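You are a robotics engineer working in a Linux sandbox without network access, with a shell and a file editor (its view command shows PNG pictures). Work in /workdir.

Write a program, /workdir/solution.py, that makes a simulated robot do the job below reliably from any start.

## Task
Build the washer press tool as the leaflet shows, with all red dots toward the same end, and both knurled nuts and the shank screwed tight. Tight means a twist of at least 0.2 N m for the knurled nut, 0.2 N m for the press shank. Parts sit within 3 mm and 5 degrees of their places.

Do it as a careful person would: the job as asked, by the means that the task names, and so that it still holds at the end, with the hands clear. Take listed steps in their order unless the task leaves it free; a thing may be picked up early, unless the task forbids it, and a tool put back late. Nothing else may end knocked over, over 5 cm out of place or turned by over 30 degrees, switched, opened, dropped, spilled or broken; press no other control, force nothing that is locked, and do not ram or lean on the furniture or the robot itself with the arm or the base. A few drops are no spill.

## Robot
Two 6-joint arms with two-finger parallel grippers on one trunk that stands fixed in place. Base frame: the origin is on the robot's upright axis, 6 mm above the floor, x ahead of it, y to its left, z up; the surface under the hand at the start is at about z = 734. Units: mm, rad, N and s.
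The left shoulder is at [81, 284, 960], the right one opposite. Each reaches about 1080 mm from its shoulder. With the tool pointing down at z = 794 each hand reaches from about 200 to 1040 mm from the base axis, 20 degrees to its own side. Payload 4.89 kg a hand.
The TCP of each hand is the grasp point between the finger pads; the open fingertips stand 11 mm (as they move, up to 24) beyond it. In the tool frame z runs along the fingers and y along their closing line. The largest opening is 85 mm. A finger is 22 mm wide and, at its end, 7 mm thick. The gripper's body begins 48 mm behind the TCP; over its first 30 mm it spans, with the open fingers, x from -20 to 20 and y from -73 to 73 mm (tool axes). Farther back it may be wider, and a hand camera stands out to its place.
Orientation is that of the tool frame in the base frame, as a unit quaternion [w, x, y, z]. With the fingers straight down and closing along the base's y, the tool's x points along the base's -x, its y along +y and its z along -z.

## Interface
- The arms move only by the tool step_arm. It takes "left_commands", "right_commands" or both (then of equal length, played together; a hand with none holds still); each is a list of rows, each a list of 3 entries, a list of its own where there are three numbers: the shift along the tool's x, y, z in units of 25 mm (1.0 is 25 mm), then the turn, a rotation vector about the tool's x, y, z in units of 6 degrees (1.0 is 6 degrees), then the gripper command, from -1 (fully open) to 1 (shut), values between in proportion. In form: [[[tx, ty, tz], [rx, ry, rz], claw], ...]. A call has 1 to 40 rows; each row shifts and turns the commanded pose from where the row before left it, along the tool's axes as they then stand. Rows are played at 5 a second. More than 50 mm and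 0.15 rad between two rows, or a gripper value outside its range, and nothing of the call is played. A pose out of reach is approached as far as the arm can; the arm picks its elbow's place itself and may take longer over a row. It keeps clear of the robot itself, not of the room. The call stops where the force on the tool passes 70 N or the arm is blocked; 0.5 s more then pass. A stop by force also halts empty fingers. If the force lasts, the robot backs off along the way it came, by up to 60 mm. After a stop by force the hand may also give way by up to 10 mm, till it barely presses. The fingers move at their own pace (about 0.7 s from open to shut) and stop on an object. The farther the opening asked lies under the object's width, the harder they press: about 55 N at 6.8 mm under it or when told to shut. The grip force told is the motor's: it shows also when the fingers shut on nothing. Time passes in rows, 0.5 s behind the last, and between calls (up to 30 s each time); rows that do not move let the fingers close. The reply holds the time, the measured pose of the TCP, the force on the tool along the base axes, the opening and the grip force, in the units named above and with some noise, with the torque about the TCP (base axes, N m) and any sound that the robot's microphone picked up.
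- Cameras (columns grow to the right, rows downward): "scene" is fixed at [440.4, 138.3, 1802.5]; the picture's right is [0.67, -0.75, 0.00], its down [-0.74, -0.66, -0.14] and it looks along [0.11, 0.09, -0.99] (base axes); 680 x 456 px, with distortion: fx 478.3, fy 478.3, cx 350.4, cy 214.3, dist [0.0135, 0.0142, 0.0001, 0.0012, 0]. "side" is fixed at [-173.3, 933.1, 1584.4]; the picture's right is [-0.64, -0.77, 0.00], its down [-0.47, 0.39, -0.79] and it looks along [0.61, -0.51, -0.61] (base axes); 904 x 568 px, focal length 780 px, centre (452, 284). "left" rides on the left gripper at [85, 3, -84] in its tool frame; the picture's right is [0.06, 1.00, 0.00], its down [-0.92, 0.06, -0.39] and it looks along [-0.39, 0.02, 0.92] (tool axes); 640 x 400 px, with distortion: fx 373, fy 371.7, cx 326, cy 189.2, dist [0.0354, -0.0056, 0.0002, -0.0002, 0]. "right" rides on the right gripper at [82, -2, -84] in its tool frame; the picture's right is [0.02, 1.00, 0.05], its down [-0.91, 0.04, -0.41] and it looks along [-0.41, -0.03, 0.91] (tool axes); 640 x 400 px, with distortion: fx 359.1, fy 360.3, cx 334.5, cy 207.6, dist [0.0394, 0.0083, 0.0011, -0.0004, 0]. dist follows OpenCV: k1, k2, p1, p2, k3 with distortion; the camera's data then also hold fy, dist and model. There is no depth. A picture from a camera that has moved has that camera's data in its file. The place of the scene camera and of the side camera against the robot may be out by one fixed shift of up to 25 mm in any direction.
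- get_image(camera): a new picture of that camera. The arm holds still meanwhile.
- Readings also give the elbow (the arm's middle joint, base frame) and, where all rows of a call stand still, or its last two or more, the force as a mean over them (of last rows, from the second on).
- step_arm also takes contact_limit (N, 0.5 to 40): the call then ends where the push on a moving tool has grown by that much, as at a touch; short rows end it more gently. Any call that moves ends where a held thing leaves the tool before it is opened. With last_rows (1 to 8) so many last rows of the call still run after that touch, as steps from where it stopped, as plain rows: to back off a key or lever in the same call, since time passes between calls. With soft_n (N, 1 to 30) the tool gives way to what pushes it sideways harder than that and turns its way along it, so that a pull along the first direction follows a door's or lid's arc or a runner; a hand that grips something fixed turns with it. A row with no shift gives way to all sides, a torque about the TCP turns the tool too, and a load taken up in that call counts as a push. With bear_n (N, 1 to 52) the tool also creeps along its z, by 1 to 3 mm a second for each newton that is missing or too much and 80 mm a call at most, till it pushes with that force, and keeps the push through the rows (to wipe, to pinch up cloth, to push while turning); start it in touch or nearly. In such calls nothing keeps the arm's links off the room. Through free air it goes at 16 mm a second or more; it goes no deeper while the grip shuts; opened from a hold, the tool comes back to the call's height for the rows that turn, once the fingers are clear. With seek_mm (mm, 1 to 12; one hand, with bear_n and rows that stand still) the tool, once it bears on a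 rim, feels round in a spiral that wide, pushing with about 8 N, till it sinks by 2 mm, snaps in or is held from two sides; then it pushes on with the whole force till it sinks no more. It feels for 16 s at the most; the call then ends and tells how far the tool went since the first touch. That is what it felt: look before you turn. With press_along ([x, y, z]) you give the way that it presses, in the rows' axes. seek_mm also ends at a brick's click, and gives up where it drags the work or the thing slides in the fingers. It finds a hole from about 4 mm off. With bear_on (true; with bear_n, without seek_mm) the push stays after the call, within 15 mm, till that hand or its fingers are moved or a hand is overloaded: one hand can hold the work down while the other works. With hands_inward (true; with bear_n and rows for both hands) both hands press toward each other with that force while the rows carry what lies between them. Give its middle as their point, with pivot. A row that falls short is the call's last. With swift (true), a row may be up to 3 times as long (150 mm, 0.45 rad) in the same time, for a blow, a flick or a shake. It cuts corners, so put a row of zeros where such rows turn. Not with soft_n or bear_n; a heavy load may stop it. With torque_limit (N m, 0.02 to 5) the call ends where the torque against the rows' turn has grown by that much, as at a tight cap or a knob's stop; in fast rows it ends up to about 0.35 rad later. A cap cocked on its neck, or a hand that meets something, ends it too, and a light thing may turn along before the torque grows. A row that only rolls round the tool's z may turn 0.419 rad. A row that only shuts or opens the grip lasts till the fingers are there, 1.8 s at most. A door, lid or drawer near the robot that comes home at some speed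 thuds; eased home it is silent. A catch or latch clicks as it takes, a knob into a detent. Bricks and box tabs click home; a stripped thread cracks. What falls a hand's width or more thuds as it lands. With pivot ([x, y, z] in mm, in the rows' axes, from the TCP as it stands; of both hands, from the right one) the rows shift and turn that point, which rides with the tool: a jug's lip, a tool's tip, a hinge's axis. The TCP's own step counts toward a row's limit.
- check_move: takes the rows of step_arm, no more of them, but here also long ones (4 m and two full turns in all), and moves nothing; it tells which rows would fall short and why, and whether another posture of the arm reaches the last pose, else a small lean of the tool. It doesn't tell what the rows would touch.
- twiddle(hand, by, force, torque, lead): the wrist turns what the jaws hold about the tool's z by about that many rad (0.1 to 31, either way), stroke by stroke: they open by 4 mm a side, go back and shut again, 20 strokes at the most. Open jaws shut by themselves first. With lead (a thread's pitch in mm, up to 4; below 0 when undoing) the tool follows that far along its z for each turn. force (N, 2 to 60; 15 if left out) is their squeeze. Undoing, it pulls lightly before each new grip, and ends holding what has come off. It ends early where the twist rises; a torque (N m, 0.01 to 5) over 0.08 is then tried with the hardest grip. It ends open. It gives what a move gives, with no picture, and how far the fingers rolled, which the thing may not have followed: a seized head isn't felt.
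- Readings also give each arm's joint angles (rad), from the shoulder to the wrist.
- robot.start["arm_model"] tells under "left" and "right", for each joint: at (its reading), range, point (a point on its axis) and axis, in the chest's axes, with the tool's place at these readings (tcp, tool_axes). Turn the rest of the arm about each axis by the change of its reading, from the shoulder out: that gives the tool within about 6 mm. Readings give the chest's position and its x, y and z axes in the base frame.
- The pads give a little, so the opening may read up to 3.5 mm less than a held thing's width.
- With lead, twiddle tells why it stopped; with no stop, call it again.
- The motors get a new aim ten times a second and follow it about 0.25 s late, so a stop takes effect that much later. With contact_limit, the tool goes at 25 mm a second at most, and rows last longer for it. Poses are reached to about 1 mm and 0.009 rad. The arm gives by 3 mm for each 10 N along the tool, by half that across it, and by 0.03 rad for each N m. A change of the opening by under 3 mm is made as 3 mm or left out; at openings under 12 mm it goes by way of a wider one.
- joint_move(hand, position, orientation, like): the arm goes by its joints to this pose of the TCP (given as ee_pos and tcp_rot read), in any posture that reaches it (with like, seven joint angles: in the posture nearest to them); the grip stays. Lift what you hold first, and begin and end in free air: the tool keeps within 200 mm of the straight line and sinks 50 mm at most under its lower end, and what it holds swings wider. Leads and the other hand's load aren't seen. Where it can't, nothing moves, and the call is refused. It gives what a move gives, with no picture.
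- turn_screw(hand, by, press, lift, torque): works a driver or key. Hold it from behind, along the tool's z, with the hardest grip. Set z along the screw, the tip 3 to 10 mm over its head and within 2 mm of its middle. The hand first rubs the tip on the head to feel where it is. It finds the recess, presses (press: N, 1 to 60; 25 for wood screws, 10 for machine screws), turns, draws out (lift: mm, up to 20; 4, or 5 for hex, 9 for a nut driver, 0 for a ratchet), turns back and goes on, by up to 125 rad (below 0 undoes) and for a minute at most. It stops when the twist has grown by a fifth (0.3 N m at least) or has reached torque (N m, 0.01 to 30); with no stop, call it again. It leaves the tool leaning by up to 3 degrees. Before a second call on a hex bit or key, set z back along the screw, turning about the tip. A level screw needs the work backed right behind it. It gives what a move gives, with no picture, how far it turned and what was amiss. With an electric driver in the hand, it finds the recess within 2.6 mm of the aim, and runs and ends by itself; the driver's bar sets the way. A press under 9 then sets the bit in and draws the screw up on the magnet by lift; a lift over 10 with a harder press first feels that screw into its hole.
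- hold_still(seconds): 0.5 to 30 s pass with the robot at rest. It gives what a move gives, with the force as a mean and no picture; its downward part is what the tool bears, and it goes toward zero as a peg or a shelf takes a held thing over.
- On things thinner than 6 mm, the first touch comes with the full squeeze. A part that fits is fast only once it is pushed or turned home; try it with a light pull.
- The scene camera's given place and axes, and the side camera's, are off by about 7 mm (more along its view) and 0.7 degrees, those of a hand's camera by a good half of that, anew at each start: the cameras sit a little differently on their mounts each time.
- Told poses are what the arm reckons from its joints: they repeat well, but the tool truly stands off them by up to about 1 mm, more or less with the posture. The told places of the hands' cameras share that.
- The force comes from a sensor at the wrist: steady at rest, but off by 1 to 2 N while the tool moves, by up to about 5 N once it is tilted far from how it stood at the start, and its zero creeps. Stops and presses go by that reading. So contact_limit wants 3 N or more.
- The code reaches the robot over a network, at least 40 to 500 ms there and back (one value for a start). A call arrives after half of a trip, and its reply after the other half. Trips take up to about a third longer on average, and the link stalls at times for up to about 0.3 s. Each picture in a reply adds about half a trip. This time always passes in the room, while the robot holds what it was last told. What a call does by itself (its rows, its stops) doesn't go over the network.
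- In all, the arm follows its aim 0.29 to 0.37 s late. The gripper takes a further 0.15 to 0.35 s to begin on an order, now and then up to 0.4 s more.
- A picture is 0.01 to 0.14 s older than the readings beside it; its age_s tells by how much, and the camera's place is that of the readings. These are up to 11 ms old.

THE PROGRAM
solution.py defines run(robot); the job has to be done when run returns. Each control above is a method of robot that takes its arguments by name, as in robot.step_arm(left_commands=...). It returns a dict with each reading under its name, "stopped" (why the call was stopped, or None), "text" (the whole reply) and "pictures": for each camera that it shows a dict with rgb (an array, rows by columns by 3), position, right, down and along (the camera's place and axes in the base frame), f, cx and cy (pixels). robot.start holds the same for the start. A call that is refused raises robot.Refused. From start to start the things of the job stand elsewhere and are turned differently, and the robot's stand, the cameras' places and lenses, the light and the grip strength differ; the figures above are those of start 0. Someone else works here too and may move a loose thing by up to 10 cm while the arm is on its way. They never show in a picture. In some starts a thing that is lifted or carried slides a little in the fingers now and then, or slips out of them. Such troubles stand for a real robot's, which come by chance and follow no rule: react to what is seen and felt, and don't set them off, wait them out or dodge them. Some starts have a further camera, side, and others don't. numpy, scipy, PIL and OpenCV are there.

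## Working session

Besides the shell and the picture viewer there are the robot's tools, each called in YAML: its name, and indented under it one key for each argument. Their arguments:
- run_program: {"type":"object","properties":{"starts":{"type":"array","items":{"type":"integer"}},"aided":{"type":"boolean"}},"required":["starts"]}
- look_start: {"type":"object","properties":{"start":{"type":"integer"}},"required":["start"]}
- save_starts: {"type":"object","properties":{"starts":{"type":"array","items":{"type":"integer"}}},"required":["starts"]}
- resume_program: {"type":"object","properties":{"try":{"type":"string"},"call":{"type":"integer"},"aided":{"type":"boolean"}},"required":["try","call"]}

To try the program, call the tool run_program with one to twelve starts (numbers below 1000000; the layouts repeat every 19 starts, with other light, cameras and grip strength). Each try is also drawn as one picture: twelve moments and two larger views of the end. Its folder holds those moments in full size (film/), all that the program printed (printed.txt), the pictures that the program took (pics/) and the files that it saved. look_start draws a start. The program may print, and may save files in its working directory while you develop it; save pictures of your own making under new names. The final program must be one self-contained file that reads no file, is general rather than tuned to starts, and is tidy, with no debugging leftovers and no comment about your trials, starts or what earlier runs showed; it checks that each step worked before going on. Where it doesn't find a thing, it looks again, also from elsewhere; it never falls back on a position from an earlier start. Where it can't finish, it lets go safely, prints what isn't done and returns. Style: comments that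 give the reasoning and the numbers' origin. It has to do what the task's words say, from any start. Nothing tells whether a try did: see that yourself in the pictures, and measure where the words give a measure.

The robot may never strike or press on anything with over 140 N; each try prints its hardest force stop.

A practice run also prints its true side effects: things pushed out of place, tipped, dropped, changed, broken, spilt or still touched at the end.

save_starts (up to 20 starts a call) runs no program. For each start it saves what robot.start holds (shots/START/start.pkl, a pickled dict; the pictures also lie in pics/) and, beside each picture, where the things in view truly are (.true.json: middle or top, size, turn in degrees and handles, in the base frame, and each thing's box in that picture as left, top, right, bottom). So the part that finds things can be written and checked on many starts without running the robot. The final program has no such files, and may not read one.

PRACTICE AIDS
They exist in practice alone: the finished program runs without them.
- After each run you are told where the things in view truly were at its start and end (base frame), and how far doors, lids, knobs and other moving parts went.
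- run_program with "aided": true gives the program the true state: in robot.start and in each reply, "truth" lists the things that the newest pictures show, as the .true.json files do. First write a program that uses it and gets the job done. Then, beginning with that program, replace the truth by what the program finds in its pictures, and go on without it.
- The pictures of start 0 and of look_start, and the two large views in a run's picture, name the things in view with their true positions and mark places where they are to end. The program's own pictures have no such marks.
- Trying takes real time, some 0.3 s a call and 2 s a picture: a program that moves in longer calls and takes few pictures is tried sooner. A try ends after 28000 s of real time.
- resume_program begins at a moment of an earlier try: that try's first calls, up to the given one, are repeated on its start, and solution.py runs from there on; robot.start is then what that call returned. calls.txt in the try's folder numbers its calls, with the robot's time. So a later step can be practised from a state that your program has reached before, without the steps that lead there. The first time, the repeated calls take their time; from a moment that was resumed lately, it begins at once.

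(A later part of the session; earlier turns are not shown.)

```bash
cd /workdir && ls && wc -l src/* && cat dev/build.sh dev/x.py dev/wrap.py dev/ed.py
```

```text
__pycache__
data
dev
pics
runs
shots
solution.py
src
start0
   196 src/10_math.py
    49 src/20_parts.py
   252 src/30_view.py
   110 src/35_bench.py
   267 src/40_find.py
   164 src/45_world.py
   211 src/50_arm.py
   182 src/60_plan.py
    71 src/65_move.py
   119 src/70_see.py
   192 src/75_handle.py
   295 src/80_job.py
  2108 total
#!/bin/bash
# concatenates src/ into dev/lib.py (and solution.py with "sol" + extra files, or "final" without the notes)
cd /workdir; cat src/*.py > dev/lib.py
if [ "$1" = sol ]; then shift; cat dev/lib.py "$@" > solution.py; fi
if [ "$1" = final ]; then grep -v -E '^\s*note\(' dev/lib.py > solution.py; fi
python3 -m py_compile solution.py dev/lib.py
RESUME=None
LAST=19; CAP=4500; WALL=200
def script(job):
    try:
        if not RESUME: job.survey(); save(job,'s')
        for n,seat in enumerate(SEATS[:LAST]):
            if seat not in job.world.built: job.mount(seat); save(job,n)
        note('DONE',job.faults); print('done',job.faults)
    except Mishap as e: note('GAVE UP',e); print('gave up',e)
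    job.withdraw()


# ---- development wrapper (never part of the final program)
import sys as _sys, types as _types, pickle as _pickle, time as _time, traceback as _tb, os as _os
np.set_printoptions(precision=2, suppress=True, linewidth=250)
_T0 = _time.time()
_log = open('log.txt', 'w', buffering=1); _S = dict(n=0, t=0, job=None, views=[])
def note(*a): print('%d %.0f' % (_S['n'], _S['t']), *[round(float(x), 2) if isinstance(x, (float, np.floating)) else x for x in a], file=_log)
class Proxy:
    def __init__(s, r): s.r = r; s.start = r.start; s.Refused = r.Refused
    def __reduce__(s): return (int, ())
    def __getattr__(s, name):
        def call(**k):
            _S['n'] += 1
            if _S['t'] > CAP or _time.time() - _T0 > 60 * WALL: raise RuntimeError('time cap')
            r = getattr(s.r, name)(**k); _S['t'] = r.get('time', _S['t'])
            if name != 'get_image' and (r.get('stopped') or name != 'step_arm' or 'seek_mm' in k) and 'changed by as much' not in (r.get('stopped') or ''):
                note('  #', name, {a: b for a, b in k.items() if 'commands' not in a}, '|', ' '.join(l for l in r['text'].split('\n') if not l.startswith(('left_', 'right_', 'chest', 'time', 'left joints', 'right joints'))).replace('the force on the tool changed by as much as was asked; the commanded pose now lies on the row\'s line, as far along as the tool got', 'CONTACT')[:420])
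            return r
        return call
def _register():
    m = _types.ModuleType('lib'); m.__dict__.update({k: v for k, v in globals().items() if k != '__name__'}); _sys.modules['lib'] = m
    for c in (Shape, Thing, Camera, View, World, Arm, Job, Seat, Plan): c.__module__ = 'lib'
_look = Arm.look
def _look2(s):
    v = _look(s); w = _S['job'].world
    _S['views'].append((_S['n'], s.side, s.T, s.width, s.load and (s.load.kind, s.held.T), [(t.kind, t.T) for t in w.things if t.kind in KIT] if w else [])); return v
Arm.look = _look2
def save(job, tag):
    _pickle.dump((job, _S['n']), open(f'state_{tag}.pkl', 'wb')); note('saved', tag, 'cpu', _time.process_time(), 'wall min', (_time.time() - _T0) / 60)
def run(robot):
    _register(); robot = Proxy(robot)
    if RESUME:
        job, _S['n'] = _pickle.load(open(RESUME, 'rb')); job.robot = robot
        for a in job.arms: a.robot = robot; a.parking = pose((330, 620 * a.sign, 1050), tool_axes(0.6 * a.sign))
        job.world.__dict__.setdefault('ghosts', [])
        Shape.squat = property(lambda s: s.size[2] <= s.size[0], lambda s, v: None)
    else: job = Job(robot)
    _S['job'] = job
    try: script(job)
    except Exception: note(_tb.format_exc()); print(_tb.format_exc()[-400:])
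    save(job, 'end'); _pickle.dump(_S['views'], open('views.pkl', 'wb'))
def edit(f,*pairs):
    f='/workdir/'+f; s=open(f).read()
    for a,b in zip(pairs[::2],pairs[1::2]):
        if isinstance(a,tuple):
            i=s.index(a[0]); j=s.index(a[1],i) if a[1] else len(s); s=s[:i]+b+s[j:]
        else:
            assert s.count(a)==1,(s.count(a),a); s=s.replace(a,b)
    open(f,'w').write(s)
```

```bash
cd /workdir && cat src/10_math.py src/20_parts.py src/30_view.py
```

```text
from collections import namedtuple
from contextlib import contextmanager, suppress
from functools import cached_property, lru_cache, partial
from itertools import product

import cv2
import numpy as np
from numpy.linalg import inv, norm
from scipy.spatial.transform import Rotation

# ---------------------------------------------------------------------------
# Geometry. Poses are 4 x 4 matrices in the base frame; units are mm, rad and N.
# ---------------------------------------------------------------------------

X, Y, Z = np.eye(3)
DOWN = np.diag([-1.0, 1.0, -1.0])  # the tool's axes with the fingers straight down


def rot(vector):
    return cv2.Rodrigues(np.array(vector, float))[0]


def rotvec(matrix):
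    return Rotation.from_matrix(matrix[:3, :3]).as_rotvec()


def unit(v):
    return v / np.maximum(norm(v, axis=-1, keepdims=True), 1e-9)


def wrap(angle):
    return (angle + np.pi) % (2 * np.pi) - np.pi


def pose(place=(0, 0, 0), axes=np.eye(3)):
    T = np.eye(4)
    T[:3, :3], T[:3, 3] = axes, place
    return T


def apply(T, points):
    return np.asarray(points) @ T[:3, :3].T + T[:3, 3]


def local(T, points):
    return (points - T[:3, 3]) @ T[:3, :3]


def shifted(T, by):
    return pose(T[:3, 3] + by, T[:3, :3])


def turned(T, vector, about):
    R = rot(vector)
    return pose(about - R @ about, R) @ T


def swing(a, b):
    """The shortest turn that takes direction a to direction b, as a rotation vector."""
    axis = np.cross(a, b)
    return unit(axis) * np.arctan2(norm(axis), a @ b)


def heading(v):
    return np.arctan2(v[1], v[0])


class Shape:
    """A rigid body made of boxes and of rods along its z, with circles drawn on its faces.

    boxes: (x, y, bottom, top, length, width); rods: (x, y, bottom, top, diameter);
    circles (rims of holes): (x, y, z, diameter); dot: the red dot, given as a circle.
    """

    def __init__(self, boxes=(), rods=(), circles=(), dot=None):
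        self.boxes = np.array(boxes, float).reshape(-1, 6)
        self.rods = np.array(rods, float).reshape(-1, 5)
        self.circles = np.array(circles, float).reshape(-1, 4)
        self.dot = None if dot is None else np.array(dot, float)
        b = np.vstack([self.boxes, self.rods[:, [0, 1, 2, 3, 4, 4]]])
        self.mids = np.c_[b[:, :2], (b[:, 2] + b[:, 3]) / 2]
        self.halves = np.c_[b[:, 4:], b[:, 3] - b[:, 2]] / 2
        low, high = (self.mids - self.halves).min(0), (self.mids + self.halves).max(0)
        self.middle, self.size = (low + high) / 2, high - low
        self.radius = norm(self.size) / 2
        self.spacing = np.clip(self.radius / 14, 1.5, 6)
        self.round = len(self.boxes) == 0
        self.squat = self.size[2] <= self.size[0]
        self.reversible = len(b) == 1 and dot is None  # the same either way up
        self.flip = pose(self.size[2] * Z, rot(np.pi * X))

    def scaled(self, k):
        return Shape(self.boxes * k, self.rods * k, self.circles * k,
                     None if self.dot is None else self.dot * k)

    @cached_property
    def edges(self):
        """Points on all edges and their directions, at a spacing that suits the body's size."""
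        points, ways = [], []
        for mid, half in zip(self.mids, self.halves[:len(self.boxes)]):
            for k, a, b in product(range(3), (-1, 1), (-1, 1)):
                n = max(1, int(2 * half[k] / self.spacing))
                line = np.c_[(np.arange(n) + 0.5) * 2 / n - 1, np.full(n, a), np.full(n, b)]
                points.append(mid + np.roll(line, k, axis=1) * half)
                ways.append(np.tile(np.eye(3)[k], (n, 1)))
        ends = self.rods - (0, 0, 0, 0, 0.7)  # a chamfered end shows at the middle of its chamfer
        circles = [*self.circles, *ends[:, [0, 1, 2, 4]], *ends[:, [0, 1, 3, 4]]]
        for x, y, z, d in circles + ([] if self.dot is None else [self.dot]):
            a = np.linspace(0, 2 * np.pi, 4 * int(np.clip(d / 2.5, 4, 8)), endpoint=False)
            points.append([x, y, z] + d / 2 * np.c_[np.cos(a), np.sin(a), 0 * a])
            ways.append(np.c_[-np.sin(a), np.cos(a), 0 * a])
        return np.vstack(points), np.vstack(ways)

    def contour(self, eye):
        """The edges and the rods' flanks that are in sight from the eye."""
        points, ways = map(lambda a: [a], self.edges)
        for x, y, bottom, top, d in self.rods:
            to_eye = eye[:2] - (x, y)
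            spread = np.arccos(min(1, d / 2 / max(norm(to_eye), 1e-6)))
            n = int(np.clip((top - bottom) / 2.5, 2, 20))
            z = bottom + (np.arange(n) + 0.5) * (top - bottom) / n
            for a in heading(to_eye) + np.array([-spread, spread]):
                points.append([x + d / 2 * np.cos(a), y + d / 2 * np.sin(a), 0] + np.outer(z, Z))
                ways.append(np.tile(Z, (n, 1)))
        points, ways = np.vstack(points), np.vstack(ways)
        seen = ~self.hides(eye, points, -0.4)
        return points[seen], ways[seen]

    def hides(self, eye, points, grow):
        """Which points the body, grown by some mm, hides from the eye."""
        return self.entry(eye, points, grow) < 1

    def entry(self, eye, points, grow):
        """At what share of the way from the eye to each point the ray enters the body, if at all."""
        way = points - eye + 1e-9
        start = (eye - self.mids)[:, None]
        half = np.maximum(self.halves + grow, 0.01)[:, None]
        a, b = (-half - start) / way, (half - start) / way
        enter, leave = np.minimum(a, b).max(2), np.maximum(a, b).min(2)
        n = len(self.boxes)
        if len(self.rods):
            square = (way[:, :2] ** 2).sum(1)
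            nearest = -(start[n:, :, :2] * way[:, :2]).sum(2) / square
            chord = nearest ** 2 - ((start[n:, :, :2] ** 2).sum(2) - half[n:, :, 0] ** 2) / square
            chord = np.sqrt(np.maximum(chord, 0))
            enter[n:], leave[n:] = np.maximum(enter[n:], nearest - chord), np.minimum(leave[n:], nearest + chord)
        return np.where((enter < leave) & (enter > 0), enter, np.inf).min(0)

    def distance(self, points):
        """Signed distance of points from the body; holes count as filled."""
        best = np.full(points.shape[:-1], np.inf)
        for k, (mid, half) in enumerate(zip(self.mids, self.halves)):
            x, y, z = (np.abs(points[..., i] - mid[i]) for i in range(3))
            if k < len(self.boxes):
                out = (x - half[0], y - half[1], z - half[2])
            else:
                out = (np.sqrt(x * x + y * y) - half[0], z - half[2])
            outside = np.sqrt(sum(np.maximum(o, 0) ** 2 for o in out))
            best = np.minimum(best, outside + np.minimum(np.maximum.reduce(out), 0))
        return best


class Thing:
    """A shape at a pose."""

    def __init__(self, kind, shape, T):
        self.kind, self.shape, self.T = kind, shape, T

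    @property
    def centre(self):
        return apply(self.T, self.shape.middle)

    @property
    def axis(self):
        return self.T[:3, 2]

    @property
    def outline(self):
        return apply(self.T, self.shape.edges[0])

    def at(self, T):
        return Thing(self.kind, self.shape, T)

    def contour(self, eye):
        points, ways = self.shape.contour(local(self.T, eye))
        return apply(self.T, points), ways @ self.T[:3, :3].T

    def distance(self, points):
        return self.shape.distance(local(self.T, points))


def around(thing):
    """Directions across a thing's z, every 10 degrees."""
    return [rot(a * thing.axis) @ thing.T[:3, 0] for a in np.radians(np.arange(0, 360, 10))]


# ---------------------------------------------------------------------------
# The kit, in its nominal sizes as measured in close-up pictures. All of it scales
# by one factor, which the bolster gives. A part's origin is the middle of its
# underside as it is built in, and its x points to the end with the red dot.
# ---------------------------------------------------------------------------

def plate(length, width, height, holes, dot=None, studs=()):
    return Shape([(0, 0, 0, height, length, width)], [(x, y, height, top, d) for x, y, top, d in studs],
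                 [(x, y, height, d) for x, y, d in holes], dot and (*dot[:2], height, dot[2]))


def spindle(*sections, bore=None, blind=False):
    """A round part from (length, diameter) sections, the lowest first."""
    tops = np.cumsum([length for length, _ in sections])
    mouths = [] if bore is None else [0] if blind else [0, tops[-1]]
    return Shape([], [(0, 0, top - length, top, d) for top, (length, d) in zip(tops, sections)],
                 [(0, 0, z, bore) for z in mouths])


STUDS, DOWELS, PILLARS = [(33, -20), (-33, 20)], [(33, 20), (-33, -20)], [(64, 0), (-64, 0)]
CORNERS = [(x, y, 8.5) for x, y in STUDS + DOWELS]
KIT = {  # kind: (how many, shape)
    "bolster": (1, plate(190, 110, 22, [(*p, 8.2) for p in DOWELS] + [(*p, 16.3) for p in PILLARS],
                         (82, -42, 10), [(*p, 60, 8) for p in STUDS])),
    "die plate": (1, plate(88, 54, 14, CORNERS + [(18, 0, 24.4), (-18, 0, 14.4)], (38, 0, 6))),
    "stripper plate": (1, plate(88, 54, 10, CORNERS + [(18, 0, 16.6), (-18, 0, 8.6)], (38, 0, 6))),
    "punch plate": (1, plate(164, 50, 18, [(*p, 16.3) for p in PILLARS] + [(18, 0, 16.2), (-18, 0, 8.2)],
                             (46, -16, 6), [(0, 0, 42, 10)])),
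    "backing plate": (1, plate(72, 40, 16, [(0, 0, 10.8)], (28, 0, 6))),
    "strip guide": (2, plate(88, 14, 8, [(33, 0, 8.8), (-33, 0, 8.8)])),
    "dowel": (2, spindle((46, 8))),
    "pillar": (2, spindle((110, 16))),
    "small ring": (1, spindle((14, 14), bore=8.4)),
    "large ring": (1, spindle((14, 24), bore=16.5)),
    "spring": (2, spindle((60, 30), bore=17)),
    "small punch": (1, spindle((55, 8), (7, 13))),
    "large punch": (1, spindle((55, 16), (7, 21))),
    "nut": (2, spindle((3.5, 19), (10, 22), bore=8.8)),
    "shank": (1, spindle((22, 25), (6, 20), (16, 25), bore=10.4, blind=True)),
    # Wooden sockets on the board of pins: not parts, but in the fingers' way and much like parts.
    "dowel socket": (2, spindle((14, 20), bore=9.2)),
    "pillar socket": (2, spindle((24.5, 28), bore=17.3)),
    "small socket": (1, spindle((21.6, 20), bore=9.2)),
    "large socket": (1, spindle((21.6, 28), bore=17.3)),
}
PARTS = [kind for kind in KIT if kind != "bolster" and "socket" not in kind]
BOARD, RAIL = 12, 8  # thickness of the two boards, and of the rails that the thin plates lie on



# ---------------------------------------------------------------------------
# Pictures, and fitting shapes to their edges
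# ---------------------------------------------------------------------------

def sample(image, uv):
    """Bilinear values of an image at an array of (column, row) places; zero outside."""
    grid = uv.reshape(-1, uv.shape[-2], 2).astype(np.float32)
    return cv2.remap(image, grid, None, cv2.INTER_LINEAR).reshape(uv.shape[:-1] + image.shape[2:])


def log_colour(rgb):
    """Brightness, red over green and blue over green as logarithms.

    Exposure and colour cast then only add constants, which drop out of every difference.
    The offset keeps the grain of dark places small.
    """
    r, g, b = cv2.split(np.log(rgb + np.float32(16)))
    return cv2.merge([(r + g + b) / 3, r - g, b - g])


class Camera:
    """What all pictures of one camera share: the error of its told pose, and how it shows the mat."""

    def __init__(self):
        self.mount, self.mat = np.eye(4), np.zeros(3, np.float32)

    def learn_mat(self, views):
        pixels = np.vstack([log_colour(cv2.blur(v.rgb, (9, 9))[::6, ::6]).reshape(-1, 3) for v in views])
        self.mat = np.median(pixels[np.argsort(pixels @ NOT_GREEN)[:len(pixels) // 3]], axis=0)
        for _ in range(3):
            self.mat = np.median(pixels[is_mat(pixels - self.mat)], axis=0)


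# Tests on log colours less the mat's. Each limit lies halfway between the mat and the nearest other
# surface: along NOT_GREEN the floor, wood and paper lie 0.24 or more off the mat, the bolster is
# 0.3 bluer, wood has 0.33 more red over blue, and paper is 0.4 brighter.
NOT_GREEN = np.float32([0, 2, 1])


def is_mat(c):
    return (c @ NOT_GREEN < 0.15) & (c[..., 1] < 0.12) & ~is_blue(c) & ~is_wood(c)


def is_blue(c):
    return c[..., 2] - c[..., 1] > 0.17


def is_wood(c):
    return c[..., 1] - c[..., 2] > 0.2


def is_paper(c):
    return (c[..., 0] > 0.2) & ~is_mat(c) & ~is_blue(c) & ~is_wood(c)


def is_red(c):
    """The dots are 0.6 or more redder than the mat; wood, brass and the springs lose blue as well."""
    return c[..., 1] + 0.7 * c[..., 2] > 0.45


class View:
    """One picture, with the hands that may stand in it."""

    def __init__(self, picture, camera, hands=()):
        self.rgb = np.asarray(picture["rgb"], np.uint8)
        axes = np.array([picture[k] for k in ("right", "down", "along")]).T
        self.told = pose(picture["position"], rot(rotvec(axes)))
        self.camera, self.hands = camera, list(hands)
        self.focal = np.array([picture["f"], picture.get("fy", picture["f"])])
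        self.principal = np.array([picture["cx"], picture["cy"]]) - 0.5
        self.dist = np.array(picture.get("dist", np.zeros(5)), float)
        self.size = np.array(self.rgb.shape[1::-1])

    @property
    def T(self):
        return self.told @ self.camera.mount

    @property
    def eye(self):
        return self.T[:3, 3]

    def project(self, points):
        p = local(self.T, points)
        depth = np.maximum(p[..., 2], 1e-3)
        # Clipping keeps the lens polynomial from folding far points back into the picture.
        x, y = np.clip(p[..., 0] / depth, -1.5, 1.5), np.clip(p[..., 1] / depth, -1.1, 1.1)
        k1, k2, p1, p2, k3 = self.dist
        r2 = x * x + y * y
        gain = 1 + r2 * (k1 + r2 * (k2 + r2 * k3)) + 2 * (p1 * y + p2 * x)
        return np.stack([x * gain + p2 * r2, y * gain + p1 * r2], -1) * self.focal + self.principal

    def rays(self, uv):
        flat = ((np.asarray(uv, float) - self.principal) / self.focal).reshape(-1, 1, 2)
        flat = cv2.undistortPoints(flat, np.eye(3), self.dist)[:, 0]
        return unit(np.c_[flat, np.ones(len(flat))]) @ self.T[:3, :3].T

    def inside(self, uv, border=3):
        return ((uv > border) & (uv < self.size - 1 - border)).all(-1)

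    @cached_property
    def smooth(self):
        return cv2.GaussianBlur(self.rgb.astype(np.float32), (0, 0), 0.6)

    @property
    def colour(self):
        return log_colour(self.smooth) - self.camera.mat

    def laid_on(self, grid):
        """The colours at a grid of points, and which of the points are in sight."""
        uv, coarse = self.project(grid), grid[::6, ::6]
        covered = self.hidden(coarse.reshape(-1, 3), self.hands, 3).reshape(coarse.shape[:2])
        return sample(self.colour, uv), self.inside(uv, 5) & (cv2.resize(np.uint8(covered), grid.shape[1::-1]) == 0)

    def hidden(self, points, things, grow=1.0):
        """Which points lie behind any of these things."""
        eye, middle = self.eye, points.mean(0)
        spread, way = norm(points - middle, axis=1).max(), middle - eye
        out = np.zeros(len(points), bool)
        for other in things:
            offset = other.centre - eye
            miss = norm(offset - way * np.clip(offset @ way / (way @ way), 0, 1))
            if miss < spread + other.shape.radius + grow:
                out |= other.shape.hides(local(other.T, eye), local(other.T, points), grow)
        return out

    def outline(self, thing, others=()):
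        """The visible contour: its points, their pixels, the normals there and their weights."""
        points, ways = thing.contour(self.eye)
        uv = self.project(points)
        seen = self.inside(uv)
        if seen.any():
            # The rays end 2 mm early, or else a face that is flush with its surroundings might count as hidden.
            seen &= ~self.hidden(points + 2 * unit(self.eye - points), [t for t in others if t is not thing], 0.0)
            seen &= ~self.hidden(points, self.hands, 1.0)
        points, ways, uv = points[seen], ways[seen], uv[seen]
        along = unit(self.project(points + 0.1 * ways) - uv)
        # An edge that runs along the line of sight covers few pixels and counts for little.
        weight = norm(np.cross(ways, unit(points - self.eye)), axis=1)
        return points, uv, along[:, ::-1] * (1, -1), weight

    def nearest_edges(self, uv, normals, reach):
        """For each place, how far along its normal the likeliest edge lies, and how clear it is (0..1)."""
        step = max(0.5, reach / 16)
        offsets = np.arange(-reach - 3 * step, reach + 3.5 * step, step)
        line = uv[:, None] + offsets[:, None] * normals[:, None]
        along = (normals[:, ::-1] * (1, -1))[:, None]
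        profile = sum(sample(self.smooth, line + k * along) for k in (-1, 0, 1)) / 3 + 16
        # One divisor for a whole profile: a logarithm would pull each edge toward its dark side.
        profile = (profile / profile.mean(1, keepdims=True)) @ CONTRASTS
        strength = norm(profile[:, 2:] - profile[:, :-2], axis=2) / (2 * step)
        a, b, c = strength[:, :-2], strength[:, 1:-1], strength[:, 2:]
        offsets = offsets[2:-2]
        peaks = (b >= a) & (b > c) & self.inside(line[:, 2:-2], 2 + 2 * step)
        best = (peaks * b ** 0.7 * np.exp(-(offsets / reach) ** 2)).argmax(1)
        a, b, c, found = (v[np.arange(len(uv)), best] for v in (a, b, c, peaks))
        fine = np.clip(0.5 * (c - a) / np.maximum(2 * b - a - c, 1e-6), -1, 1)
        return offsets[best] + step * fine, found * b ** 2 / (b ** 2 + FAINT_EDGE ** 2)


# Brightness and two hue differences. Shadows change brightness alone, so hue counts for more.
CONTRASTS = np.float32([[1 / 3, 1 / 3, 1 / 3], [1.5, -1.5, 0], [0, -1.2, 1.2]]).T
FAINT_EDGE = 0.05  # log contrast per pixel that is about twice the grain of the pictures


def edge_equations(view, thing, others, reach):
    """Contour points, the pixels that each moves per mm of shift, the pixels it is off, and weights."""
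    points, uv, normals, weight = view.outline(thing, others)
    if not len(points):
        return points, points, np.zeros(0), np.zeros(0)
    off, clear = view.nearest_edges(uv, normals, reach)
    moved = view.project(points + 0.1 * np.eye(3)[:, None])
    return points, ((moved - uv) * normals).sum(2).T / 0.1, off, weight * clear


def robust_step(rows, off, weight, reach, sigma, drift):
    """Least squares that discounts stray edges; sigma holds the summed steps (drift) near zero."""
    step = np.zeros(rows.shape[1])
    for width in (reach, reach / 2, reach / 3, reach / 4):
        w = weight / (1 + ((off - rows @ step) / max(width, 0.6)) ** 2) ** 2
        step = np.linalg.solve((rows.T * w) @ rows + np.diag(sigma ** -2.0),
                               (rows.T * w) @ off - drift * sigma ** -2.0)
    return step


def best_views(views, point, count=6):
    seeing = [v for v in views if v.inside(v.project(point), 8)]
    return sorted(seeing, key=lambda v: norm(v.eye - point))[:count]


# How far a fit may shift (mm) and turn (rad) a thing, along and about the axes of its frame.
RESTING = np.array([20, 20, 0.5, 1e-3, 1e-3, 0.3])
UPRIGHT = np.array([20, 20, 5, 1e-4, 1e-4, 0.3])
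LOOSE = np.array([20, 20, 20, 0.3, 0.3, 0.3])
CLOSE = (6, 4, 3, 2, 1.5)  # pixels to search for edges in a close picture, round by round; 6 are about 3 mm


def fit(thing, views, others=(), reaches=(4, 3, 2, 1.5), sigma=RESTING, frame=None):
    """The thing, moved to where its contour best lies on the edges in the views."""
    others = [t for t in others if t is not thing]
    frame = pose(thing.centre) if frame is None else frame
    origin, axes, drift = frame[:3, 3], frame[:3, :3], np.zeros(6)
    for reach in reaches if views else ():
        parts = [edge_equations(view, thing, others, reach) for view in views]
        points, slope, off, weight = map(np.concatenate, zip(*parts))
        rows = np.c_[slope @ axes, np.cross(points - origin, slope) @ axes]
        step = robust_step(rows, off, weight / max(1, reach / 2) ** 2, reach, sigma, drift)
        drift += step
        thing = thing.at(shifted(turned(thing.T, axes @ step[3:], origin), axes @ step[:3]))
    return thing


def match(thing, views, others=(), ends=False):
    """The share of the thing's visible contour, or only of its ends, that lies on an edge to within about a pixel."""
    hits, count = 0, 3 if ends else 15  # the start keeps a few lucky points from making a match
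    for view in views:
        points, uv, normals, weight = view.outline(thing, others)
        if len(uv):
            if ends:
                weight *= (unit(view.project(points + thing.axis) - uv) * normals).sum(1) ** 2
            off, clear = view.nearest_edges(uv, normals, 2)
            hits, count = hits + weight @ (clear * np.exp(-(off / 1.2) ** 2)), count + weight.sum()
    return hits / count


def calibrate(bolster, views, reaches):
    """Fit the bolster's place and size together with the mount of the camera that took the views.

    The hand rolls and leans between the views, so an error of the mount moves the bolster's
    image differently in each and can be told from the bolster's place.
    """
    camera = views[0].camera
    # Bolster: shift, turn (it lies level), size. Mount: the stated 4 mm and 0.4 degrees.
    sigma = np.r_[50, 50, 50, 3e-4, 3e-4, 1, 0.1, 3, 3, 4, 0.005, 0.005, 0.005]
    drift = np.zeros(13)
    for reach in reaches:
        rows, offs, weights = [], [], []
        for view in views:
            points, slope, off, weight = edge_equations(view, bolster, (), reach)
            arm, own = points - bolster.T[:3, 3], slope @ view.T[:3, :3]
            rows.append(np.c_[slope, np.cross(arm, slope), (arm * slope).sum(1),
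                              -own, -np.cross(local(view.T, points), own)])
            offs.append(off)
            weights.append(weight)
        off, weight = np.concatenate(offs), np.concatenate(weights)
        step = robust_step(np.vstack(rows), off, weight / max(1, reach / 2) ** 2, reach, sigma, drift)
        drift += step
        bolster.T = shifted(turned(bolster.T, step[3:6], bolster.T[:3, 3]), step[:3])
        bolster.shape = bolster.shape.scaled(1 + step[6])
        camera.mount = camera.mount @ pose(step[7:10], rot(step[10:]))
    return (weight * (np.abs(off) < 1)).sum() / max(weight.sum(), 1)
```

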